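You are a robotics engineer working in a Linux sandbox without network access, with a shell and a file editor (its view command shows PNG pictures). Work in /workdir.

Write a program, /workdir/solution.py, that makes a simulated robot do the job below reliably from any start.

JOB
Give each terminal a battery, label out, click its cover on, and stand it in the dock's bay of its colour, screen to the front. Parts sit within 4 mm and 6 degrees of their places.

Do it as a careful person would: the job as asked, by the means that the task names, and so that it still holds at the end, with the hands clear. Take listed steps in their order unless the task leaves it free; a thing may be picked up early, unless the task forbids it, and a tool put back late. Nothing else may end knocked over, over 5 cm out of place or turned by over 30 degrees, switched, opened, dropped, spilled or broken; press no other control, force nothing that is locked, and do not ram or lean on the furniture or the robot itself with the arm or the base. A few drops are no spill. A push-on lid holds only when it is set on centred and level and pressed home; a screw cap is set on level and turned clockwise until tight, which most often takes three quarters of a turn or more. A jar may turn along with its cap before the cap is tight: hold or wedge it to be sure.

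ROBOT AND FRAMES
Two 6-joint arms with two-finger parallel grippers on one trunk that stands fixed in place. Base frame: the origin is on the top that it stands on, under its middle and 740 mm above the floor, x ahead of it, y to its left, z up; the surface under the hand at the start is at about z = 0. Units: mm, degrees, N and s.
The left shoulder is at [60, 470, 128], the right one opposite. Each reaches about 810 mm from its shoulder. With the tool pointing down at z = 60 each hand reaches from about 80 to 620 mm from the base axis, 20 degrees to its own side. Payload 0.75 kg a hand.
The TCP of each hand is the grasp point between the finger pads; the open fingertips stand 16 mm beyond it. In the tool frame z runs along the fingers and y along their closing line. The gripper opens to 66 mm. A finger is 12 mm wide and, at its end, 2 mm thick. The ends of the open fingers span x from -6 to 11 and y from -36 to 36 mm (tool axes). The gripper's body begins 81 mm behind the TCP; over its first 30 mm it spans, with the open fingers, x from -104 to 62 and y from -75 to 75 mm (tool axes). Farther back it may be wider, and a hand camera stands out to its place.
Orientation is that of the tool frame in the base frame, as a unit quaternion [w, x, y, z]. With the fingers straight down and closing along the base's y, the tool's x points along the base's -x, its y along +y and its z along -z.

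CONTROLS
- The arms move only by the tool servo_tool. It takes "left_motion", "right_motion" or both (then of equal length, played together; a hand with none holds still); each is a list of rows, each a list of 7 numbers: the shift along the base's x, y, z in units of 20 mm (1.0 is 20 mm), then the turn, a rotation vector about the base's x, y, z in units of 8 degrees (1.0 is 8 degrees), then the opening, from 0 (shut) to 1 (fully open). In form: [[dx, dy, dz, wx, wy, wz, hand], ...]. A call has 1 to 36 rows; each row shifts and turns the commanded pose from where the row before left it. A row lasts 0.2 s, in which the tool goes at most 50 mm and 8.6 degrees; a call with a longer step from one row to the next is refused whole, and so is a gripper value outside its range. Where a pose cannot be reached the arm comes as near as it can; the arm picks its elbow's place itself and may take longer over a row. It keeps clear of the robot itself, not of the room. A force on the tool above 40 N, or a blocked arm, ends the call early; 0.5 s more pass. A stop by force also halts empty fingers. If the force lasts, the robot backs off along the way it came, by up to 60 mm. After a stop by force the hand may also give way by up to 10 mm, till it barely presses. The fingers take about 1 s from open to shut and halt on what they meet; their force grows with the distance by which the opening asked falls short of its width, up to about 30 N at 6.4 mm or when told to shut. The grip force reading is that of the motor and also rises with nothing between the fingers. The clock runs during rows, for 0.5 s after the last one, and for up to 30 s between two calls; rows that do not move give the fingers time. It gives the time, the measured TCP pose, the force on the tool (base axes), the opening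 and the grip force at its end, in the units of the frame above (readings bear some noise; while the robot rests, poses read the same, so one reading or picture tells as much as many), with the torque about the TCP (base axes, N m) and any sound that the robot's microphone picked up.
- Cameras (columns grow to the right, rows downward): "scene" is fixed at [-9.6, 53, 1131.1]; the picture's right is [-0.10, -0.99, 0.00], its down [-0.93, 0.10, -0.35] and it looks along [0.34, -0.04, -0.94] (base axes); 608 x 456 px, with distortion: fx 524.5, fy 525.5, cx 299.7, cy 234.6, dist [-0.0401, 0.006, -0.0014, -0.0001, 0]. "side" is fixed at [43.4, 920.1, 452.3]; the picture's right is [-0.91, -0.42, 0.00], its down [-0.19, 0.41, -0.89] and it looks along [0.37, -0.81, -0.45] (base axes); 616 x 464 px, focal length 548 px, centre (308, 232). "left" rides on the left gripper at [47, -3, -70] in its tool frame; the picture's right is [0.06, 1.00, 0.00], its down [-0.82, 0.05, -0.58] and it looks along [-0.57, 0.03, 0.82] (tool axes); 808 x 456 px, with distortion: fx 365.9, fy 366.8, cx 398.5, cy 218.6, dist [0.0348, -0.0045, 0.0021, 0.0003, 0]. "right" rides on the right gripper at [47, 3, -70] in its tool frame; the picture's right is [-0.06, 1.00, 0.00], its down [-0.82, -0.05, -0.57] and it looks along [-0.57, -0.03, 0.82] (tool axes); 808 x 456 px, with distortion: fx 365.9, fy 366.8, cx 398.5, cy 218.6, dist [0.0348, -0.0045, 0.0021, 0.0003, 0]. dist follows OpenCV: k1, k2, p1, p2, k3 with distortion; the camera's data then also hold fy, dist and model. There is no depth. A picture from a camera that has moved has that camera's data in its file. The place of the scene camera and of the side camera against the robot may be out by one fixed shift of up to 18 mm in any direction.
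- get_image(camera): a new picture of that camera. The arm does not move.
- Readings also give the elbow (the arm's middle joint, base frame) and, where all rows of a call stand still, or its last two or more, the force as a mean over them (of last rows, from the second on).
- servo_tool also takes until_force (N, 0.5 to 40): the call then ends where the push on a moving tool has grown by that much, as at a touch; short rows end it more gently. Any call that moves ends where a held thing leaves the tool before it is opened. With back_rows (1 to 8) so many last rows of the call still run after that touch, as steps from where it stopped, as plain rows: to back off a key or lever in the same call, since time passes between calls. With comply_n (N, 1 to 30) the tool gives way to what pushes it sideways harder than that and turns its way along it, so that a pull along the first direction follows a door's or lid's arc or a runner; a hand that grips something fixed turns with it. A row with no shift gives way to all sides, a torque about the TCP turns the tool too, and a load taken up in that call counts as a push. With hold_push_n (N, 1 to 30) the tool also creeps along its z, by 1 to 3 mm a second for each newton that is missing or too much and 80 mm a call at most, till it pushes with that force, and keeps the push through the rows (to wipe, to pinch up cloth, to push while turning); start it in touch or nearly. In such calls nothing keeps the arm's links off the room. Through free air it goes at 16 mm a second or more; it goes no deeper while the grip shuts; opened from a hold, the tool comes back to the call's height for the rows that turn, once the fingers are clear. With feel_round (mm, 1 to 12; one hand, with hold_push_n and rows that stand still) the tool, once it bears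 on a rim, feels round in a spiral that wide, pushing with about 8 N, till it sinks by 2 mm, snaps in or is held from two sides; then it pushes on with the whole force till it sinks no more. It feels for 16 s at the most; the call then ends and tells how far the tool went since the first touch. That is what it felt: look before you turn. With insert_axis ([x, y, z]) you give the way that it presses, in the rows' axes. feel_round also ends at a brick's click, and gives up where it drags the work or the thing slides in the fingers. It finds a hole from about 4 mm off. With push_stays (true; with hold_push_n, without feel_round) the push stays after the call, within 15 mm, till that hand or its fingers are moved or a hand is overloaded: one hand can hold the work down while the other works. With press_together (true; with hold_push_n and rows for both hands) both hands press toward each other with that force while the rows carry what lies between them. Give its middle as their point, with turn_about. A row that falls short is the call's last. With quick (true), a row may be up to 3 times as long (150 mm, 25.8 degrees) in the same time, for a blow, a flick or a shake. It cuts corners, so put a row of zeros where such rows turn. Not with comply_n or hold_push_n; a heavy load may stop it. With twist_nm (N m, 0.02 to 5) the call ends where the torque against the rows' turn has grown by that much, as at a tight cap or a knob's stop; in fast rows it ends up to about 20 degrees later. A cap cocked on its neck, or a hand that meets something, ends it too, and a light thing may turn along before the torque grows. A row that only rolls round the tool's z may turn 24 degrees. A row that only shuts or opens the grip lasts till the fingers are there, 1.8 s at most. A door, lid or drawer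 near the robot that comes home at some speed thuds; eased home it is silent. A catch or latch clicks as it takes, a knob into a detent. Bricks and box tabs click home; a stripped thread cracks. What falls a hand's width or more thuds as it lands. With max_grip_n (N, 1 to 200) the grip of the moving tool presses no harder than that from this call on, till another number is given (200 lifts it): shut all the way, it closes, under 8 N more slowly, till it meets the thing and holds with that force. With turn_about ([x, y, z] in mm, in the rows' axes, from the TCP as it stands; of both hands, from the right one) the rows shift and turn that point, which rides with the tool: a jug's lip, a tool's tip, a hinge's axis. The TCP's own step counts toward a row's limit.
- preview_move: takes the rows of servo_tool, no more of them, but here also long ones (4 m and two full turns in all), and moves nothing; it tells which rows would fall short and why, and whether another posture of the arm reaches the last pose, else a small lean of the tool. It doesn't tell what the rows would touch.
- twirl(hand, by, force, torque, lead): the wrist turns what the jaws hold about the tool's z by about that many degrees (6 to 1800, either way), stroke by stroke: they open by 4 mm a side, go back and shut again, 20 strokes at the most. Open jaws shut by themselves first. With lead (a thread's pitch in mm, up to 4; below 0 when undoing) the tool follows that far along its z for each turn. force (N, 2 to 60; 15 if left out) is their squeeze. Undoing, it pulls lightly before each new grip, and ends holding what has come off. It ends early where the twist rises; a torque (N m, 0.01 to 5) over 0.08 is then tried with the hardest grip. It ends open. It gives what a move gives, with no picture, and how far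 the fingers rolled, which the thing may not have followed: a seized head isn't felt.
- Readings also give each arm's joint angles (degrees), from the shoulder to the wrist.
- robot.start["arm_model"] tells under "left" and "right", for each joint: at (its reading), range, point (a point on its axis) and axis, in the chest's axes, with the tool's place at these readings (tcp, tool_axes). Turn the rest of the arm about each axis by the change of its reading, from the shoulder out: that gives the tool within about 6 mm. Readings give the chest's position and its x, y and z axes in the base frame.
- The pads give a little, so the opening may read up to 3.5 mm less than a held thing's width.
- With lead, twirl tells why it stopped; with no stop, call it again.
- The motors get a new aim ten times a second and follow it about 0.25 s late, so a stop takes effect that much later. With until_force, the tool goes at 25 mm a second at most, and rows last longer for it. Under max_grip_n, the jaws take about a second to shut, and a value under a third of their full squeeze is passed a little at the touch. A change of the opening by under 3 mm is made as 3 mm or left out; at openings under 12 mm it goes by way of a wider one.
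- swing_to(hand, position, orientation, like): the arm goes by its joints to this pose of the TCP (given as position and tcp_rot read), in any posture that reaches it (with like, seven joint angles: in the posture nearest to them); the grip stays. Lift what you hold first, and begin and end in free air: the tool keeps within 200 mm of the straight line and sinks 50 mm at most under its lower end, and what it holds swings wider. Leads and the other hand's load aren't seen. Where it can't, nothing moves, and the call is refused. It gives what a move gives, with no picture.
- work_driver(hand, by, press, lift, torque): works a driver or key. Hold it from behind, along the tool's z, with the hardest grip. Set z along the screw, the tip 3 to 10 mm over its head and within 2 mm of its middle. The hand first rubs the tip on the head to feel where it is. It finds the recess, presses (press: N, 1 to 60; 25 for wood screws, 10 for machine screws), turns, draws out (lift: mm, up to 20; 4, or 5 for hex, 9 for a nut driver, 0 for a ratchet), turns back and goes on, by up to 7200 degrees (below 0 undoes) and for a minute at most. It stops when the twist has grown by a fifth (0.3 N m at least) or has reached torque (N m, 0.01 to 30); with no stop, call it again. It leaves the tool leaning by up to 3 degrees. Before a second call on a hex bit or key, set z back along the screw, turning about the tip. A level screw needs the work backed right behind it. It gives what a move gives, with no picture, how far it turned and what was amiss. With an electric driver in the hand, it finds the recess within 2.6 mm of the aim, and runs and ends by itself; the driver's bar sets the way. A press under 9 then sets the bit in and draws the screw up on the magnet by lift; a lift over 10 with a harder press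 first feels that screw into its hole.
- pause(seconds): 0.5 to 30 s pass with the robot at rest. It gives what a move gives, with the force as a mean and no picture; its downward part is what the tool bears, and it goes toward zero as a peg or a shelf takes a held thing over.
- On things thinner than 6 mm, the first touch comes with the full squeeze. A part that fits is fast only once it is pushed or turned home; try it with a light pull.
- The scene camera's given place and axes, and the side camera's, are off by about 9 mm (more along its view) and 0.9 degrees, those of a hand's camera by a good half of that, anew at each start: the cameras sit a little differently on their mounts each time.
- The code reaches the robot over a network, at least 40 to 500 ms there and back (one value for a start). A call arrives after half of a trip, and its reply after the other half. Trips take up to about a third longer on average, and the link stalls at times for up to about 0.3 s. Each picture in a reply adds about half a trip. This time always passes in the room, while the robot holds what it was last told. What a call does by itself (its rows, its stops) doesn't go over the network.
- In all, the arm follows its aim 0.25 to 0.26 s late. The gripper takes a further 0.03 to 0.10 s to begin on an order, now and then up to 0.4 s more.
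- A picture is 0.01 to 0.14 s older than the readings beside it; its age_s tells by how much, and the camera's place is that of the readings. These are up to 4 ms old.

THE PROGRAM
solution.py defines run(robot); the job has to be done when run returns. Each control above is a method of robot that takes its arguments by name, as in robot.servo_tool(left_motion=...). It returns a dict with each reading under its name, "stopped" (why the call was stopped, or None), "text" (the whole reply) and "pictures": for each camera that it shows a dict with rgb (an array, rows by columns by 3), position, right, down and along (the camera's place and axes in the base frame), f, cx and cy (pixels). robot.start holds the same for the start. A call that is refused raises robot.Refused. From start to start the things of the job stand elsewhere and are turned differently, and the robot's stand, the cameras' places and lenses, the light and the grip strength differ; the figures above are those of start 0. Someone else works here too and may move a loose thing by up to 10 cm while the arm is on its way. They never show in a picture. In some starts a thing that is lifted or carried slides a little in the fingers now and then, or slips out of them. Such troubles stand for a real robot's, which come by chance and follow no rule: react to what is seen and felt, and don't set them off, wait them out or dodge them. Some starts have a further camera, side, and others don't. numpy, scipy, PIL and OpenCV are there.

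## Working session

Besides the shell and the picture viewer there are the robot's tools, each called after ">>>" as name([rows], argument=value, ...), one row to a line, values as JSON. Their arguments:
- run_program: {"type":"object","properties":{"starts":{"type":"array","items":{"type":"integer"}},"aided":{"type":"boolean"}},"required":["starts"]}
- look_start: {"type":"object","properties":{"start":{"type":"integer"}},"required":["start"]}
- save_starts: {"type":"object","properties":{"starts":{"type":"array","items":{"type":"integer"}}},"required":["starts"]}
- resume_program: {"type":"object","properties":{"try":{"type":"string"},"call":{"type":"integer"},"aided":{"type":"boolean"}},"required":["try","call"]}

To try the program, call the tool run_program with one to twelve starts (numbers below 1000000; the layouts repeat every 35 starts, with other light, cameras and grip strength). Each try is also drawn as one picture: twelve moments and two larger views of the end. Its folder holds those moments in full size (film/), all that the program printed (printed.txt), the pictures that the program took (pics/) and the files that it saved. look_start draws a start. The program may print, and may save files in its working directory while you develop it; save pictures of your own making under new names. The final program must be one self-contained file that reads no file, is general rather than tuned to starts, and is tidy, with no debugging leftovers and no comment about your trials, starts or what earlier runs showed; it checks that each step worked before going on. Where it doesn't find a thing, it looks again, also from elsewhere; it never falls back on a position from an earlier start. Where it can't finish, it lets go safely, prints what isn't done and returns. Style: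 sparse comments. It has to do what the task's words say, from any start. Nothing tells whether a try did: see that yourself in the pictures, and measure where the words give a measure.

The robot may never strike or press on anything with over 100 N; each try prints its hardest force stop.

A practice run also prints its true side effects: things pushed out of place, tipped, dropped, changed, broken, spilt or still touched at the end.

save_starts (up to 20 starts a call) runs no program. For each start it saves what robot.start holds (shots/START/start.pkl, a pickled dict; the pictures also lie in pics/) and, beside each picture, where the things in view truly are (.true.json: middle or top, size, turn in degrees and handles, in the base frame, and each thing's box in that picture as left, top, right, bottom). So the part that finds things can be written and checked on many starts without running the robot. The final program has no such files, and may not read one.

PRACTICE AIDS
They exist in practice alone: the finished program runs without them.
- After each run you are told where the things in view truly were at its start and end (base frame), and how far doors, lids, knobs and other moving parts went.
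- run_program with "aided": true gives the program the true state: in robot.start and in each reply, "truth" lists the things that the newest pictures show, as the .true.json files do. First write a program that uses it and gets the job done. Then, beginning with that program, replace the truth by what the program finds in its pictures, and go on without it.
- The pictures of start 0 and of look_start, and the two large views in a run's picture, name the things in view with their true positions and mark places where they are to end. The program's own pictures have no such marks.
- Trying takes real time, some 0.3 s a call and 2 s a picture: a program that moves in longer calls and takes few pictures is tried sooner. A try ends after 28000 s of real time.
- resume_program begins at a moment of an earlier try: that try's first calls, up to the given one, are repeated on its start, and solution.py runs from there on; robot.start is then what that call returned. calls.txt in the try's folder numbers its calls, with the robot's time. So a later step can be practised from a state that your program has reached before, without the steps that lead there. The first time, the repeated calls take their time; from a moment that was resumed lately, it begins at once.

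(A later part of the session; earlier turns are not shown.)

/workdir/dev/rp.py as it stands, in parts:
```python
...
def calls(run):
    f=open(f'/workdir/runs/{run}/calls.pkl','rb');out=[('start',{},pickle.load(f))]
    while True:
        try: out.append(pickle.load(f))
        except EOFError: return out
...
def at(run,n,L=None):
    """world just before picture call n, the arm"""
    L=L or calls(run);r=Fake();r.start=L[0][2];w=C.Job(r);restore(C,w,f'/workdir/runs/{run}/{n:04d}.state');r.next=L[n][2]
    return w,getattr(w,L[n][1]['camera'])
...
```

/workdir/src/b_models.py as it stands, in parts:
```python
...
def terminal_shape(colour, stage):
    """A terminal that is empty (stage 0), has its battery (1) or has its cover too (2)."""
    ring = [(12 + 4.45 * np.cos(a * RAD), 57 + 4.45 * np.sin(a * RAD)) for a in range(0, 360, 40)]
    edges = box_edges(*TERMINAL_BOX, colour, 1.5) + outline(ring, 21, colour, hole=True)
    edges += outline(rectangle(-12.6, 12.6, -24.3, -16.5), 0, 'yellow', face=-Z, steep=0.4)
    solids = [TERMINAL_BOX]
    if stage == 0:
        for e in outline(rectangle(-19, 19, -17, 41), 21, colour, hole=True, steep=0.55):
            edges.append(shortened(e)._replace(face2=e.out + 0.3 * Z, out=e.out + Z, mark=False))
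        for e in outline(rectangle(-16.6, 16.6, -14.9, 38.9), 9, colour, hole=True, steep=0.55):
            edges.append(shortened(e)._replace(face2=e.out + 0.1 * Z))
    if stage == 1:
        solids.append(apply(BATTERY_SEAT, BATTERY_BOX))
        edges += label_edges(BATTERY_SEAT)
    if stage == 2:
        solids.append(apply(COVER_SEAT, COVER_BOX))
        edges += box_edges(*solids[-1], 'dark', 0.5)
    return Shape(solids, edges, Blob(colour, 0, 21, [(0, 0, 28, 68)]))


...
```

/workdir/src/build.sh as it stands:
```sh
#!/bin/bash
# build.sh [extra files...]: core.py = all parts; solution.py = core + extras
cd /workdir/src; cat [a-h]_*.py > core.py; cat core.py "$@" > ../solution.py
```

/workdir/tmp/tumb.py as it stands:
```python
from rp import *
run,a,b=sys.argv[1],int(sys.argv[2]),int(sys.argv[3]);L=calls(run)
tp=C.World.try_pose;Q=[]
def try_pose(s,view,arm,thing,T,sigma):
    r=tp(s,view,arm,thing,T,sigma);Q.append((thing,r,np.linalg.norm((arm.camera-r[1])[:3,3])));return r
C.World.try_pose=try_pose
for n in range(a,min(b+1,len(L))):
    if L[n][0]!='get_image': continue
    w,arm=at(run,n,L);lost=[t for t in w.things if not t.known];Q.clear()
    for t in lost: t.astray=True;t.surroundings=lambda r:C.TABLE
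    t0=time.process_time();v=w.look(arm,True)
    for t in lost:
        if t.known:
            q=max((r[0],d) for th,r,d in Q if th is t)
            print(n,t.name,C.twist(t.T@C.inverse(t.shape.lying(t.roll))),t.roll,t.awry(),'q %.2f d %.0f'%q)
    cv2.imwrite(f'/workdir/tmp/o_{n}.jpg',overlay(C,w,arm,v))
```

View /workdir/tmp/m.png

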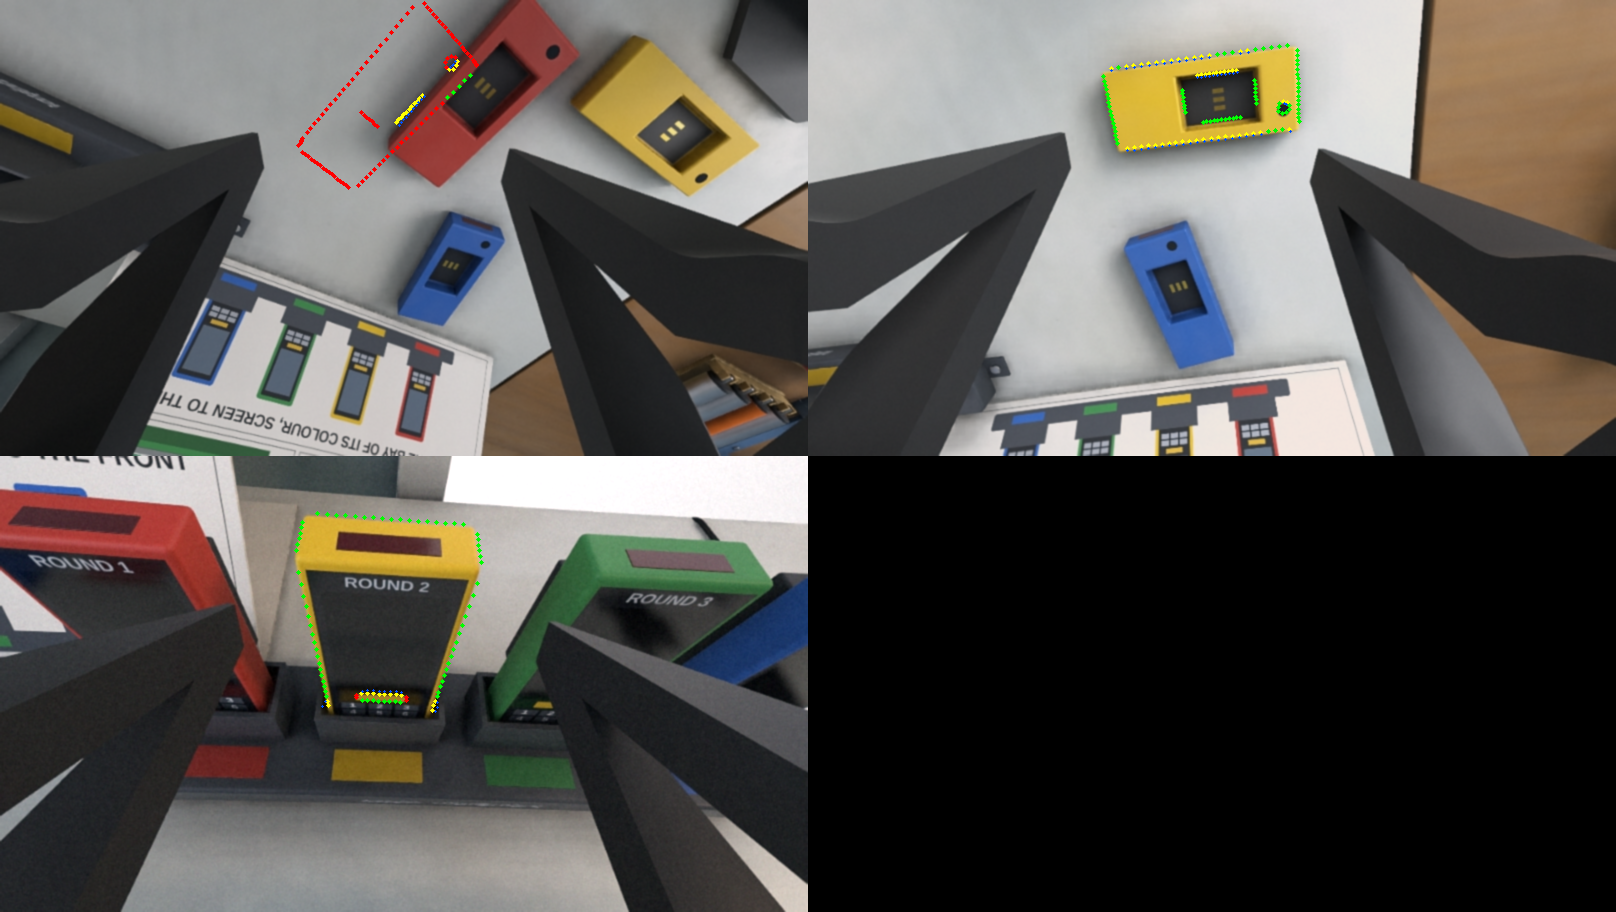

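```bash
cd /workdir; sed -i "s/face=-Z, steep=0.4/face=-Z, steep=0.68/" src/b_models.py; src/build.sh dbg.py x_slip.py; ./py tmp/tumb.py 024_start37 190 233 | grep green
```

```text
(no output)
```

>>> run_program(starts=[0,1,2,3,7,13,16,22,25,29,36,69])

```text
start 0: the program ran to its end; ended at 1447 s after 1212 calls; force stops 0; side effects: none; picture: runs/025_start0/film.png
truly, at the start (base frame, mm): red terminal middle [371.0, 238.0, 11.0], turned 103.0 degrees; battery pack middle [509.0, -364.0, 9.0], turned -123.0 degrees; yellow terminal middle [257.0, 470.0, 11.0], turned -127.0 degrees; battery pack middle [411.0, -68.0, 9.0], turned -12.0 degrees; green terminal middle [309.0, 86.0, 11.0], turned 90.0 degrees; battery pack middle [235.0, -196.0, 9.0], turned 98.0 degrees; blue terminal middle [368.0, 333.0, 11.0], turned 88.0 degrees; battery pack middle [237.0, -296.0, 9.0], turned -116.0 degrees; battery cover middle [308.0, -65.0, 6.0], turned -15.0 degrees; battery cover middle [384.0, -209.0, 6.0], turned -73.0 degrees; battery cover middle [390.0, -364.0, 6.0], turned 37.0 degrees; battery cover middle [359.0, -505.0, 6.0], turned 178.0 degrees; terminal leaflet middle [614.0, 317.0, 133.0], turned -84.0 degrees
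truly, at the end (base frame, mm): red terminal middle [496.0, 122.0, 92.0], turned 90.0 degrees; battery pack middle [505.0, -147.0, 103.0], turned 90.0 degrees; yellow terminal middle [494.0, 33.0, 92.0], turned 90.0 degrees; battery pack middle [502.0, -57.0, 103.0], turned 91.0 degrees; green terminal middle [495.0, -57.0, 92.0], turned 91.0 degrees; battery pack middle [504.0, 122.0, 103.0], turned 89.0 degrees; blue terminal middle [495.0, -147.0, 92.0], turned 90.0 degrees; battery pack middle [503.0, 33.0, 103.0], turned 90.0 degrees; battery cover middle [511.0, -57.0, 104.0], turned -89.0 degrees; battery cover middle [512.0, 122.0, 104.0], turned -90.0 degrees; battery cover middle [511.0, -147.0, 104.0], turned 90.0 degrees; battery cover middle [511.0, 33.0, 104.0], turned -90.0 degrees; terminal leaflet middle [614.0, 317.0, 133.0], turned -84.0 degrees
slip
the right arm does not settle
slip
slip
slip
the battery is not where it was
the right arm does not settle
the right arm does not settle
the right arm does not settle
the right arm does not settle
the right arm does not settle
the right arm does not settle
the right arm does not settle
the right arm does not settle
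the right arm does not settle
the right arm was stopped
calls 1212 wall 3305 cpu 134

start 1: the program ran to its end; ended at 907 s after 602 calls; force stops 0; side effects: none; picture: runs/025_start1/film.png
truly, at the start (base frame, mm): red terminal middle [338.0, 243.0, 11.0], turned 93.0 degrees; battery pack middle [356.0, 86.0, 9.0], turned 83.0 degrees; yellow terminal middle [349.0, 487.0, 11.0], turned -79.0 degrees; battery pack middle [247.0, -460.0, 9.0], turned -42.0 degrees; green terminal middle [238.0, 51.0, 11.0], turned 90.0 degrees; battery pack middle [230.0, -363.0, 9.0], turned 78.0 degrees; blue terminal middle [369.0, 333.0, 11.0], turned 86.0 degrees; battery pack middle [124.0, -106.0, 9.0], turned 80.0 degrees; battery cover middle [334.0, -74.0, 6.0], turned 180.0 degrees; battery cover middle [321.0, -162.0, 6.0], turned -116.0 degrees; battery cover middle [351.0, -292.0, 6.0], turned -122.0 degrees; battery cover middle [497.0, -478.0, 6.0], turned 31.0 degrees; terminal leaflet middle [639.0, 316.0, 133.0], turned -90.0 degrees
truly, at the end (base frame, mm): red terminal middle [494.0, 123.0, 92.0], turned 90.0 degrees; battery pack middle [505.0, -56.0, 103.0], turned 90.0 degrees; yellow terminal middle [494.0, 33.0, 92.0], turned 90.0 degrees; battery pack middle [504.0, 34.0, 103.0], turned 90.0 degrees; green terminal middle [495.0, -57.0, 92.0], turned 90.0 degrees; battery pack middle [505.0, -148.0, 103.0], turned 90.0 degrees; blue terminal middle [495.0, -148.0, 92.0], turned 90.0 degrees; battery pack middle [502.0, 123.0, 103.0], turned 90.0 degrees; battery cover middle [511.0, -57.0, 104.0], turned -90.0 degrees; battery cover middle [511.0, 123.0, 104.0], turned -90.0 degrees; battery cover middle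 [511.0, -148.0, 104.0], turned -90.0 degrees; battery cover middle [511.0, 33.0, 104.0], turned 90.0 degrees; terminal leaflet middle [639.0, 316.0, 133.0], turned -90.0 degrees
slip
slip
slip
slip
calls 602 wall 1585 cpu 72

start 2: the program ran to its end; ended at 1029 s after 632 calls; force stops 0; side effects: terminal blue is still touched; picture: runs/025_start2/film.png
truly, at the start (base frame, mm): red terminal middle [214.0, 277.0, 11.0], turned 88.0 degrees; battery pack middle [231.0, -18.0, 9.0], turned 27.0 degrees; yellow terminal middle [349.0, 515.0, 11.0], turned -78.0 degrees; battery pack middle [193.0, -183.0, 9.0], turned 67.0 degrees; green terminal middle [316.0, 168.0, 11.0], turned 117.0 degrees; battery pack middle [176.0, -315.0, 9.0], turned 38.0 degrees; blue terminal middle [365.0, 406.0, 11.0], turned 109.0 degrees; battery pack middle [313.0, -118.0, 9.0], turned 140.0 degrees; battery cover middle [336.0, 26.0, 6.0], turned 32.0 degrees; battery cover middle [340.0, -211.0, 6.0], turned -69.0 degrees; battery cover middle [438.0, -237.0, 6.0], turned -87.0 degrees; battery cover middle [379.0, -409.0, 6.0], turned -84.0 degrees; terminal leaflet middle [578.0, 380.0, 133.0], turned -87.0 degrees
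truly, at the end (base frame, mm): red terminal middle [445.0, 173.0, 92.0], turned 90.0 degrees; battery pack middle [452.0, 174.0, 103.0], turned 90.0 degrees; yellow terminal middle [349.0, 515.0, 11.0], turned -78.0 degrees; battery pack middle [452.0, -96.0, 153.0], turned 91.0 degrees; green terminal middle [168.0, 117.0, 23.0], turned -46.0 degrees; battery pack middle [176.0, -315.0, 9.0], turned 38.0 degrees; blue terminal middle [442.0, -96.0, 142.0], turned 91.0 degrees; battery pack middle [160.0, 109.0, 12.0], turned -46.0 degrees; battery cover middle [160.0, 108.0, 6.0], turned -46.0 degrees; battery cover middle [461.0, 173.0, 104.0], turned -90.0 degrees; battery cover middle [459.0, -96.0, 154.0], turned -89.0 degrees; battery cover middle [379.0, -409.0, 6.0], turned -84.0 degrees; terminal leaflet middle [578.0, 380.0, 133.0], turned -87.0 degrees
slip
slip
the green terminal is not where it was
the green terminal is not where it was
the green terminal is not where it was
the green terminal is not where it was
the green terminal is not where it was
the green terminal is not where it was
the green terminal is not where it was
the green terminal is not where it was
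the green terminal is not where it was
slip
slip
the blue terminal is not where it was
the blue terminal or its bay is not to be seen
the blue terminal is not where it was
RuntimeError: too many: the blue terminal is not where it was
calls 632 wall 1678 cpu 113

start 3: the program ran to its end; ended at 1301 s after 894 calls; force stops 0; side effects: none; picture: runs/025_start3/film.png
truly, at the start (base frame, mm): red terminal middle [270.0, 223.0, 11.0], turned -42.0 degrees; battery pack middle [322.0, -22.0, 9.0], turned -35.0 degrees; yellow terminal middle [437.0, 509.0, 11.0], turned 103.0 degrees; battery pack middle [412.0, -465.0, 9.0], turned -95.0 degrees; green terminal middle [343.0, 102.0, 11.0], turned 84.0 degrees; battery pack middle [194.0, -360.0, 9.0], turned -69.0 degrees; blue terminal middle [405.0, 382.0, 11.0], turned 54.0 degrees; battery pack middle [206.0, -117.0, 9.0], turned -1.0 degrees; battery cover middle [385.0, -122.0, 6.0], turned 24.0 degrees; battery cover middle [292.0, -125.0, 6.0], turned -91.0 degrees; battery cover middle [248.0, -236.0, 6.0], turned -171.0 degrees; battery cover middle [500.0, -417.0, 6.0], turned -101.0 degrees; terminal leaflet middle [629.0, 408.0, 133.0], turned -90.0 degrees
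truly, at the end (base frame, mm): red terminal middle [495.0, 174.0, 92.0], turned 90.0 degrees; battery pack middle [502.0, -8.0, 103.0], turned 90.0 degrees; yellow terminal middle [495.0, 84.0, 92.0], turned 90.0 degrees; battery pack middle [505.0, 85.0, 103.0], turned 90.0 degrees; green terminal middle [495.0, -8.0, 92.0], turned 90.0 degrees; blue terminal middle [495.0, -98.0, 92.0], turned 90.0 degrees; battery pack middle [505.0, -98.0, 103.0], turned 90.0 degrees; battery cover middle [511.0, -8.0, 104.0], turned 90.0 degrees; battery cover middle [511.0, 174.0, 104.0], turned -90.0 degrees; battery cover middle [511.0, -98.0, 104.0], turned -90.0 degrees; battery cover middle [511.0, 84.0, 104.0], turned -90.0 degrees; terminal leaflet middle [629.0, 408.0, 133.0], turned -90.0 degrees
slip
slip
slip
the left arm does not settle
slip
the left arm does not settle
the left arm does not settle
calls 894 wall 2458 cpu 103

start 7: the program ran to its end; ended at 880 s after 626 calls; force stops 0; side effects: none; picture: runs/025_start7/film.png
truly, at the start (base frame, mm): red terminal middle [358.0, 285.0, 11.0], turned 95.0 degrees; battery pack middle [492.0, -340.0, 9.0], turned 161.0 degrees; yellow terminal middle [346.0, 534.0, 11.0], turned 145.0 degrees; battery pack middle [155.0, -218.0, 9.0], turned 28.0 degrees; green terminal middle [247.0, 151.0, 11.0], turned 115.0 degrees; battery pack middle [359.0, 36.0, 9.0], turned -44.0 degrees; blue terminal middle [398.0, 383.0, 11.0], turned 102.0 degrees; battery pack middle [295.0, -375.0, 9.0], turned 170.0 degrees; battery cover middle [321.0, -55.0, 6.0], turned 100.0 degrees; battery cover middle [497.0, -238.0, 6.0], turned -97.0 degrees; battery cover middle [389.0, -243.0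, 6.0], turned 90.0 degrees; battery cover middle [373.0, -377.0, 6.0], turned -96.0 degrees; terminal leaflet middle [629.0, 408.0, 133.0], turned -90.0 degrees
truly, at the end (base frame, mm): red terminal middle [494.0, 173.0, 92.0], turned 90.0 degrees; battery pack middle [502.0, 172.0, 103.0], turned 90.0 degrees; yellow terminal middle [495.0, 83.0, 92.0], turned 90.0 degrees; battery pack middle [505.0, -98.0, 103.0], turned 90.0 degrees; green terminal middle [494.0, -6.0, 92.0], turned 90.0 degrees; battery pack middle [502.0, -6.0, 103.0], turned 90.0 degrees; blue terminal middle [495.0, -98.0, 92.0], turned 90.0 degrees; battery pack middle [505.0, 83.0, 103.0], turned 90.0 degrees; battery cover middle [511.0, -7.0, 104.0], turned 90.0 degrees; battery cover middle [511.0, 173.0, 104.0], turned -90.0 degrees; battery cover middle [511.0, -98.0, 104.0], turned 90.0 degrees; battery cover middle [512.0, 83.0, 104.0], turned -90.0 degrees; terminal leaflet middle [629.0, 408.0, 133.0], turned -90.0 degrees
slip
slip
the red terminal or its bay is not to be seen
slip
slip
calls 626 wall 1565 cpu 80

start 13: the program ran to its end; ended at 1347 s after 865 calls; force stops 0; side effects: none; picture: runs/025_start13/film.png
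truly, at the start (base frame, mm): red terminal middle [363.0, 224.0, 11.0], turned 91.0 degrees; battery pack middle [363.0, -23.0, 9.0], turned -37.0 degrees; yellow terminal middle [281.0, 477.0, 11.0], turned 52.0 degrees; battery pack middle [183.0, -391.0, 9.0], turned 105.0 degrees; green terminal middle [343.0, 91.0, 11.0], turned 75.0 degrees; battery pack middle [553.0, -404.0, 9.0], turned -2.0 degrees; blue terminal middle [363.0, 314.0, 11.0], turned 107.0 degrees; battery pack middle [257.0, -181.0, 9.0], turned -141.0 degrees; battery cover middle [398.0, -162.0, 6.0], turned -121.0 degrees; battery cover middle [516.0, -259.0, 6.0], turned -69.0 degrees; battery cover middle [275.0, -327.0, 6.0], turned -61.0 degrees; battery cover middle [468.0, -360.0, 6.0], turned -25.0 degrees; terminal leaflet middle [612.0, 322.0, 133.0], turned -84.0 degrees
truly, at the end (base frame, mm): red terminal middle [495.0, 124.0, 92.0], turned 90.0 degrees; battery pack middle [502.0, -57.0, 103.0], turned 90.0 degrees; yellow terminal middle [495.0, 33.0, 92.0], turned 90.0 degrees; battery pack middle [505.0, 33.0, 103.0], turned 90.0 degrees; green terminal middle [495.0, -57.0, 92.0], turned 90.0 degrees; battery pack middle [505.0, -148.0, 103.0], turned 90.0 degrees; blue terminal middle [495.0, -148.0, 92.0], turned 90.0 degrees; battery pack middle [503.0, 124.0, 103.0], turned 90.0 degrees; battery cover middle [511.0, -57.0, 104.0], turned -90.0 degrees; battery cover middle [512.0, 124.0, 104.0], turned -90.0 degrees; battery cover middle [511.0, 33.0, 104.0], turned -90.0 degrees; battery cover middle [512.0, -147.0, 104.0], turned -90.0 degrees; terminal leaflet middle [612.0, 322.0, 133.0], turned -84.0 degrees
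the left arm was stopped
the left arm was stopped
slip
slip
slip
the blue terminal is not where it was
slip
the blue terminal is not where it was
the left arm was stopped
calls 865 wall 2336 cpu 130

start 16: the program ran to its end; ended at 1069 s after 937 calls; force stops 0; side effects: none; picture: runs/025_start16/film.png
truly, at the start (base frame, mm): red terminal middle [263.0, 173.0, 11.0], turned 87.0 degrees; battery pack middle [138.0, -297.0, 9.0], turned -18.0 degrees; yellow terminal middle [341.0, 441.0, 11.0], turned 132.0 degrees; battery pack middle [306.0, -109.0, 9.0], turned 97.0 degrees; green terminal middle [256.0, 35.0, 11.0], turned 120.0 degrees; battery pack middle [549.0, -479.0, 9.0], turned -120.0 degrees; blue terminal middle [281.0, 282.0, 11.0], turned -79.0 degrees; battery pack middle [189.0, -574.0, 9.0], turned -72.0 degrees; battery cover middle [345.0, -214.0, 6.0], turned -97.0 degrees; battery cover middle [250.0, -264.0, 6.0], turned -97.0 degrees; battery cover middle [437.0, -404.0, 6.0], turned -71.0 degrees; battery cover middle [264.0, -376.0, 6.0], turned -168.0 degrees; terminal leaflet middle [582.0, 261.0, 133.0], turned -87.0 degrees
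truly, at the end (base frame, mm): red terminal middle [444.0, 73.0, 92.0], turned 90.0 degrees; battery pack middle [452.0, 72.0, 103.0], turned 90.0 degrees; yellow terminal middle [341.0, 441.0, 11.0], turned 132.0 degrees; battery pack middle [455.0, -107.0, 103.0], turned 89.0 degrees; green terminal middle [445.0, -107.0, 92.0], turned 90.0 degrees; battery pack middle [222.0, -11.0, 18.0], turned 90.0 degrees; blue terminal middle [235.0, -12.0, 11.0], turned 90.0 degrees; battery pack middle [189.0, -574.0, 9.0], turned -72.0 degrees; battery cover middle [462.0, -107.0, 104.0], turned -90.0 degrees; battery cover middle [461.0, 73.0, 104.0], turned -90.0 degrees; battery cover middle [230.0, 68.0, 6.0], turned 91.0 degrees; battery cover middle [264.0, -376.0, 6.0], turned -168.0 degrees; terminal leaflet middle [582.0, 261.0, 133.0], turned -87.0 degrees; steel roller middle [405.0, 725.0, 24.0], turned -90.0 degrees
slip
slip
slip
the cover does not go on the blue terminal
the cover does not go on the blue terminal
slip
the cover does not go on the blue terminal
the cover does not go on the blue terminal
the cover does not go on the blue terminal
the cover does not go on the blue terminal
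the cover does not go on the blue terminal
the cover does not go on the blue terminal
the cover does not go on the blue terminal
no place for the yellow terminal
no place for the yellow terminal
no place for the yellow terminal
RuntimeError: too many: no place for the yellow terminal
calls 937 wall 2210 cpu 94

start 22: the program ran to its end; ended at 1204 s after 714 calls; force stops 2, the hardest at 40 N; side effects: terminal battery is still touched; picture: runs/025_start22/film.png
truly, at the start (base frame, mm): red terminal middle [162.0, 194.0, 11.0], turned 90.0 degrees; battery pack middle [-36.0, -259.0, 9.0], turned -10.0 degrees; yellow terminal middle [248.0, 404.0, 11.0], turned 84.0 degrees; battery pack middle [174.0, -108.0, 9.0], turned -113.0 degrees; green terminal middle [210.0, 98.0, 11.0], turned 88.0 degrees; battery pack middle [9.0, -137.0, 9.0], turned 14.0 degrees; blue terminal middle [154.0, 297.0, 11.0], turned 72.0 degrees; battery pack middle [440.0, -389.0, 9.0], turned -59.0 degrees; battery cover middle [228.0, -195.0, 6.0], turned -74.0 degrees; battery cover middle [116.0, -250.0, 6.0], turned -102.0 degrees; battery cover middle [253.0, -398.0, 6.0], turned -79.0 degrees; battery cover middle [139.0, -350.0, 6.0], turned -124.0 degrees; terminal leaflet middle [481.0, 263.0, 133.0], turned -91.0 degrees
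truly, at the end (base frame, mm): red terminal middle [162.0, 194.0, 11.0], turned 90.0 degrees; battery pack middle [-36.0, -259.0, 9.0], turned -10.0 degrees; yellow terminal middle [248.0, 404.0, 11.0], turned 84.0 degrees; battery pack middle [201.0, -1.0, 18.0], turned 30.0 degrees; green terminal middle [207.0, -10.0, 11.0], turned 30.0 degrees; battery pack middle [160.0, -258.0, 203.0], turned 156.0 degrees; blue terminal middle [154.0, 297.0, 11.0], turned 72.0 degrees; battery pack middle [81.0, -253.0, 16.0], turned 8.0 degrees; battery cover middle [240.0, -205.0, 6.0], turned -80.0 degrees; battery cover middle [89.0, -295.0, 6.0], turned -83.0 degrees; battery cover middle [253.0, -398.0, 6.0], turned -79.0 degrees; battery cover middle [140.0, -361.0, 6.0], turned -118.0 degrees; terminal leaflet middle [481.0, 263.0, 133.0], turned -91.0 degrees; steel roller middle [305.0, 725.0, 24.0], turned -90.0 degrees
the green terminal is not where it was
slip
the right arm was stopped
slip
slip
the battery does not go on the green terminal
slip
the right arm was stopped
the battery does not go on the green terminal
ZeroDivisionError: division by zero
calls 714 wall 2158 cpu 166

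start 25: the program ran to its end; ended at 1044 s after 717 calls; force stops 0; side effects: none; picture: runs/025_start25/film.png
truly, at the start (base frame, mm): red terminal middle [301.0, 272.0, 11.0], turned 107.0 degrees; battery pack middle [470.0, -222.0, 9.0], turned 164.0 degrees; yellow terminal middle [213.0, 534.0, 11.0], turned 67.0 degrees; battery pack middle [302.0, -302.0, 9.0], turned -132.0 degrees; green terminal middle [255.0, 58.0, 11.0], turned -124.0 degrees; battery pack middle [217.0, -256.0, 9.0], turned 142.0 degrees; blue terminal middle [286.0, 385.0, 11.0], turned 78.0 degrees; battery pack middle [103.0, -54.0, 9.0], turned 154.0 degrees; battery cover middle [358.0, -104.0, 6.0], turned -130.0 degrees; battery cover middle [324.0, -212.0, 6.0], turned 99.0 degrees; battery cover middle [468.0, -321.0, 6.0], turned -107.0 degrees; battery cover middle [438.0, -408.0, 6.0], turned 84.0 degrees; terminal leaflet middle [636.0, 402.0, 133.0], turned -89.0 degrees
truly, at the end (base frame, mm): red terminal middle [495.0, 174.0, 92.0], turned 90.0 degrees; battery pack middle [503.0, -8.0, 103.0], turned 90.0 degrees; yellow terminal middle [495.0, 82.0, 92.0], turned 90.0 degrees; battery pack middle [503.0, 173.0, 103.0], turned 90.0 degrees; green terminal middle [495.0, -8.0, 92.0], turned 90.0 degrees; battery pack middle [505.0, 82.0, 103.0], turned 90.0 degrees; blue terminal middle [495.0, -98.0, 92.0], turned 90.0 degrees; battery cover middle [512.0, -8.0, 104.0], turned -90.0 degrees; battery cover middle [512.0, 174.0, 104.0], turned 90.0 degrees; battery cover middle [511.0, -98.0, 104.0], turned -90.0 degrees; battery cover middle [511.0, 82.0, 104.0], turned 90.0 degrees; terminal leaflet middle [636.0, 402.0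, 133.0], turned -89.0 degrees
slip
slip
slip
slip
calls 717 wall 1946 cpu 77

start 29: the program ran to its end; ended at 806 s after 579 calls; force stops 0; side effects: none; picture: runs/025_start29/film.png
truly, at the start (base frame, mm): red terminal middle [317.0, 241.0, 11.0], turned 79.0 degrees; battery pack middle [291.0, -184.0, 9.0], turned 171.0 degrees; yellow terminal middle [214.0, 430.0, 11.0], turned -1.0 degrees; battery pack middle [364.0, -45.0, 9.0], turned 88.0 degrees; green terminal middle [305.0, 88.0, 11.0], turned 87.0 degrees; battery pack middle [155.0, -185.0, 9.0], turned 113.0 degrees; blue terminal middle [432.0, 387.0, 11.0], turned 101.0 degrees; battery pack middle [238.0, -387.0, 9.0], turned 116.0 degrees; battery cover middle [383.0, -133.0, 6.0], turned 141.0 degrees; battery cover middle [419.0, -248.0, 6.0], turned -113.0 degrees; battery cover middle [268.0, -312.0, 6.0], turned -105.0 degrees; battery cover middle [358.0, -432.0, 6.0], turned 6.0 degrees; terminal leaflet middle [629.0, 327.0, 133.0], turned -88.0 degrees
truly, at the end (base frame, mm): red terminal middle [494.0, 123.0, 92.0], turned 90.0 degrees; battery pack middle [502.0, 123.0, 103.0], turned 90.0 degrees; yellow terminal middle [495.0, 33.0, 92.0], turned 90.0 degrees; battery pack middle [503.0, -56.0, 103.0], turned 90.0 degrees; green terminal middle [495.0, -56.0, 92.0], turned 90.0 degrees; battery pack middle [505.0, 34.0, 103.0], turned 90.0 degrees; blue terminal middle [495.0, -147.0, 92.0], turned 90.0 degrees; battery pack middle [504.0, -147.0, 103.0], turned 90.0 degrees; battery cover middle [511.0, -56.0, 104.0], turned 90.0 degrees; battery cover middle [511.0, 123.0, 104.0], turned -90.0 degrees; battery cover middle [512.0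, 33.0, 104.0], turned -90.0 degrees; battery cover middle [512.0, -147.0, 104.0], turned 90.0 degrees; terminal leaflet middle [629.0, 327.0, 133.0], turned -88.0 degrees
slip
slip
slip
slip
calls 579 wall 1467 cpu 69

start 36: the program ran to its end; ended at 897 s after 675 calls; force stops 0; side effects: none; picture: runs/025_start36/film.png
truly, at the start (base frame, mm): red terminal middle [338.0, 243.0, 11.0], turned 93.0 degrees; battery pack middle [356.0, 86.0, 9.0], turned 83.0 degrees; yellow terminal middle [349.0, 487.0, 11.0], turned -79.0 degrees; battery pack middle [247.0, -460.0, 9.0], turned -42.0 degrees; green terminal middle [238.0, 51.0, 11.0], turned 90.0 degrees; battery pack middle [230.0, -363.0, 9.0], turned 78.0 degrees; blue terminal middle [369.0, 333.0, 11.0], turned 86.0 degrees; battery pack middle [124.0, -106.0, 9.0], turned 80.0 degrees; battery cover middle [334.0, -74.0, 6.0], turned 180.0 degrees; battery cover middle [321.0, -162.0, 6.0], turned -116.0 degrees; battery cover middle [351.0, -292.0, 6.0], turned -122.0 degrees; battery cover middle [497.0, -478.0, 6.0], turned 31.0 degrees; terminal leaflet middle [639.0, 316.0, 133.0], turned -90.0 degrees
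truly, at the end (base frame, mm): red terminal middle [167.0, 47.0, 11.0], turned 89.0 degrees; battery pack middle [502.0, -57.0, 103.0], turned 91.0 degrees; yellow terminal middle [349.0, 487.0, 11.0], turned -79.0 degrees; battery pack middle [247.0, -460.0, 9.0], turned -42.0 degrees; green terminal middle [495.0, -57.0, 92.0], turned 91.0 degrees; battery pack middle [156.0, 48.0, 18.0], turned 89.0 degrees; blue terminal middle [370.0, 332.0, 11.0], turned 85.0 degrees; battery pack middle [158.0, -61.0, 9.0], turned 85.0 degrees; battery cover middle [511.0, -57.0, 104.0], turned -89.0 degrees; battery cover middle [155.0, 48.0, 27.0], turned -92.0 degrees; battery cover middle [351.0, -292.0, 6.0], turned -122.0 degrees; battery cover middle [497.0, -478.0, 6.0], turned 31.0 degrees; terminal leaflet middle [639.0, 316.0, 133.0], turned -90.0 degrees
slip
the red terminal is not where it was
the red terminal is not where it was
slip
slip
slip
the left arm was stopped
the red terminal is not where it was
the left arm does not settle
the left arm does not settle
the left arm does not settle
the blue terminal has moved
the left arm does not settle
the left arm does not settle
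the left arm does not settle
the left arm does not settle
RuntimeError: too many: the left arm does not settle
calls 675 wall 1605 cpu 78

start 69: the program ran to its end; ended at 1004 s after 802 calls; force stops 0; side effects: terminal blue is still touched; picture: runs/025_start69/film.png
truly, at the start (base frame, mm): red terminal middle [245.0, 199.0, 11.0], turned 92.0 degrees; battery pack middle [221.0, -412.0, 9.0], turned -122.0 degrees; yellow terminal middle [254.0, 456.0, 11.0], turned -23.0 degrees; battery pack middle [196.0, 46.0, 9.0], turned -40.0 degrees; green terminal middle [316.0, 91.0, 11.0], turned 98.0 degrees; battery pack middle [461.0, -323.0, 9.0], turned 79.0 degrees; blue terminal middle [352.0, 294.0, 11.0], turned 84.0 degrees; battery pack middle [85.0, -227.0, 9.0], turned 72.0 degrees; battery cover middle [291.0, -144.0, 6.0], turned -90.0 degrees; battery cover middle [240.0, -278.0, 6.0], turned -97.0 degrees; battery cover middle [427.0, -395.0, 6.0], turned -90.0 degrees; battery cover middle [477.0, -505.0, 6.0], turned -116.0 degrees; terminal leaflet middle [567.0, 275.0, 133.0], turned -86.0 degrees
truly, at the end (base frame, mm): red terminal middle [445.0, 73.0, 92.0], turned 90.0 degrees; battery pack middle [221.0, -412.0, 9.0], turned -122.0 degrees; yellow terminal middle [254.0, 456.0, 11.0], turned -23.0 degrees; green terminal middle [285.0, 121.0, 11.0], turned 87.0 degrees; battery pack middle [274.0, 121.0, 18.0], turned 87.0 degrees; blue terminal middle [171.0, 10.0, 214.0], turned 152.0 degrees; battery pack middle [174.0, 17.0, 226.0], turned 152.0 degrees; battery cover middle [273.0, 121.0, 27.0], turned -92.0 degrees; battery cover middle [462.0, 73.0, 104.0], turned -90.0 degrees; battery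 cover middle [179.0, 25.0, 227.0], turned -28.0 degrees; battery cover middle [477.0, -505.0, 6.0], turned -116.0 degrees
the right arm was stopped
the green terminal is not where it was
the right arm does not settle
the right arm does not settle
slip
the green terminal is not where it was
the green terminal is not where it was
the green terminal is not where it was
the green terminal is not where it was
the green terminal is not where it was
slip
the right arm does not settle
slip
the right arm does not settle
the right arm does not settle
slip
RuntimeError: too many: the right arm does not settle
calls 802 wall 2061 cpu 108
```

```bash
cd /workdir; cp -r src bak/src_025; grep -B22 -m1 "does not settle" runs/025_start0/log.txt | grep -v look | cut -c1-170; echo; grep -B24 -m1 "does not settle" runs/025_start69/log.txt | grep -v look| cut -c1-170; grep -h "REPLY" runs/025_*/log.txt | grep -v "'heard'" | cut -d' ' -f2- | cut -c1-200 | sed 's/[0-9.]\+/N/g' | sort | uniq -c
```

```text
166   align [0.1 1.3 3.6] 1.3
167     sag right [-0.5 -0.6  1.6 -3.  -1.5  3. ] [ 0.1  0.   0.  -1.8  0.   1.8]
168   align [-0.2  1.1  2.9] 1.2
169     sag right [-0.4 -0.6  1.6 -3.  -1.5  3. ] [ 0.1  0.   0.2 -2.2  0.3  2. ]
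170   align [0.7 1.  3.8] 1.4
171     sag right [-0.3 -0.6  1.7 -3.  -1.3  3. ] [ 0.   0.   0.1 -2.2 -0.4  1.9]
172   align [1.1 2.1 4. ] 1.4
173     sag right [-0.3 -0.6  1.8 -3.  -1.6  3. ] [-0.3  0.   0.1 -2.1 -0.3  1.8]
174   align [1.9 1.6 4.5] 1.4
175     sag right [-0.6 -0.6  1.8 -3.  -1.8  3. ] [ 0.   0.   0.  -1.9  0.   1.8]
176   align [-0.3  1.8  4.8] 1.4
177     sag right [-0.6 -0.6  1.9 -3.  -1.8  3. ] [ 0.1  0.   0.  -2.7  0.1  2.6]
178   align [0.7 2.4 6.6] 1.9
179     sag right [-0.6 -0.6  1.9 -3.  -1.8  3. ] [ 0.   0.   0.  -2.3 -0.   2.4]
180   align [0.5 3.4 2.5] 1.4
180 SETBACK the right arm does not settle

175     sag right [-0.3 -0.5  1.7 -3.  -0.8  3. ] [ 0.   0.   0.  -3.   0.1  3.2]
176   align [0.5 2.6 2.4] 1.6
177     sag right [-0.3 -0.5  1.7 -3.  -0.7  3. ] [ 0.   0.   0.  -2.   0.1  2.3]
178   align [0.2 1.  2.9] 1.3
179     sag right [-0.3 -0.5  1.7 -3.  -0.7  3. ] [ 0.   0.   0.3 -3.  -0.   3. ]
180   align [0.8 1.8 5.2] 1.8
181     sag right [-0.3 -0.5  1.9 -3.  -0.7  3. ] [ 0.   0.   0.  -2.5  0.2  2.7]
182   align [1.9 2.4 2.1] 1.4
183     sag right [-0.3 -0.5  1.9 -3.  -0.6  3. ] [-0.   0.   0.  -2.1 -0.   2.3]
184   align [0.3 2.2 6.8] 1.9
185     sag right [-0.3 -0.5  1.9 -3.  -0.6  3. ] [ 0.   0.   0.  -2.7 -0.   2.9]
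186   align [-0.1  2.9  4.6] 1.7
187     sag right [-0.3 -0.5  1.9 -3.  -0.6  3. ] [ 0.   0.   0.  -2.5 -0.2  2.7]
188   align [0.3 2.2 6.5] 1.8
189     sag right [-0.3 -0.5  1.9 -3.  -0.7  3. ] [ 0.   0.   0.  -2.2  0.   2.3]
190   align [1.7 1.9 2.8] 1.4
190 SETBACK the right arm does not settle
      3 REPLY stopped in row N (left hand): the held thing left the tool; the commanded pose is now the measured one {}
      2 REPLY stopped in row N (right hand): the force on the tool passed its limit at N N (the readings are from after the stop); the commanded pose is now the measured one {}
      2 REPLY stopped in row N (right hand): the held thing left the tool; the commanded pose is now the measured one {}
```

```bash
cd /workdir; cat > tmp/t.py <<'E'
from rp import *
for run,n in [a.split(':') for a in sys.argv[1:]]:
    n=int(n);L=calls(run);w,arm=at(run,n,L)
    print(run,n,'read',arm.reading,'aim',arm.aim,'off',arm.offset,'rep',L[n-1][2][arm.name+'_joint angles'],L[n-1][2][arm.name+'_contact_force'])
E
./py tmp/t.py 025_start0:180 025_start69:190; grep -v "look\|align" runs/025_start0/log.txt | awk '$1>135 && $1<168' | cut -c1-170
```

```text
025_start0 180 read [ 93.8  -6.1 122.3 -84.9  41.3 -80.2] aim [ 93.4  -7.  124.4 -90.3  39.4 -74.7] off [-1.8 -0.7 -0.   3.7 -0.8  1. ] rep [93.8, -6.2, 0.0, 122.4, -84.9, 41.3, -80.3] [0.2, 7.8, 0.1]
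025_start69 190 read [ 93.5  -6.4 124.2 -88.   39.7 -75.1] aim [ 93.3  -7.4 126.5 -93.3  39.  -69.7] off [-1.3 -0.7 -0.1  3.9  0.5 -0.8] rep [93.2, -6.4, 0.0, 124.1, -88.2, 39.3, -75.2] [0.1, 8.2, -1.9]
137     sag left [ 0.5 -0.6 -0.4 -1.  -0.3  0.2] [0.  0.  0.  0.  0.1 0.4]
139     sag left [ 0.5 -0.5 -0.4 -1.  -0.3  0.5] [-0.3  0.   0.   0.  -0.   0. ]
141     sag left [ 0.3 -0.5 -0.4 -1.  -0.3  0.5] [ 0.   0.1 -0.   0.  -0.1  0. ]
143 clasp green terminal 55.4
144     sag left [ 0.3 -0.5 -0.4 -1.  -0.3  0.6] [ 0.  -0.8  0.1  0.  -0.1  0. ]
145 held [-0.4 -0.1  0.5 -0.   0.4 -0.1]
145 handover [160.  -50.  170.   41.8 100.8 100.8]
146     sag left [ 0.3 -1.2 -0.4 -1.  -0.4  0.6] [-0.5  0.9 -0.3 -0.2  1.9  0.7]
147     sag right [ 0.9  0.1  1.3 -1.3 -1.1  0.8] [-1.1 -1.1  0.8 -2.4 -0.8  3. ]
149     sag right [-0.1 -1.   2.1 -3.  -1.8  3. ] [-0.3  0.2  0.  -1.6 -0.1  2.1]
151     sag right [-0.4 -0.8  2.1 -3.  -1.9  3. ] [-0.1  0.2  0.  -1.4  0.2  1.6]
153     sag right [-0.4 -0.7  2.1 -3.  -1.7  3. ] [-0.2  0.1 -0.2 -1.3 -0.   1.4]
155     sag right [-0.5 -0.7  1.9 -3.  -1.8  3. ] [-0.   0.  -0.1 -1.  -0.1  1.2]
157     sag right [-0.6 -0.7  1.9 -3.  -1.8  3. ] [-0.   0.  -0.1 -1.2 -0.1  1.4]
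159     sag right [-0.6 -0.7  1.8 -3.  -1.8  3. ] [ 0.   0.  -0.  -1.6 -0.   1.7]
161     sag right [-0.6 -0.7  1.8 -3.  -1.8  3. ] [-0.   0.1 -0.3 -1.9  0.   1.9]
163     sag right [-0.6 -0.6  1.6 -3.  -1.8  3. ] [ 0.   0.1  0.  -2.3  0.3  2.1]
165     sag right [-0.6 -0.6  1.6 -3.  -1.5  3. ] [ 0.1  0.   0.  -2.3  0.1  2. ]
167     sag right [-0.5 -0.6  1.6 -3.  -1.5  3. ] [ 0.1  0.   0.  -1.8  0.   1.8]
```

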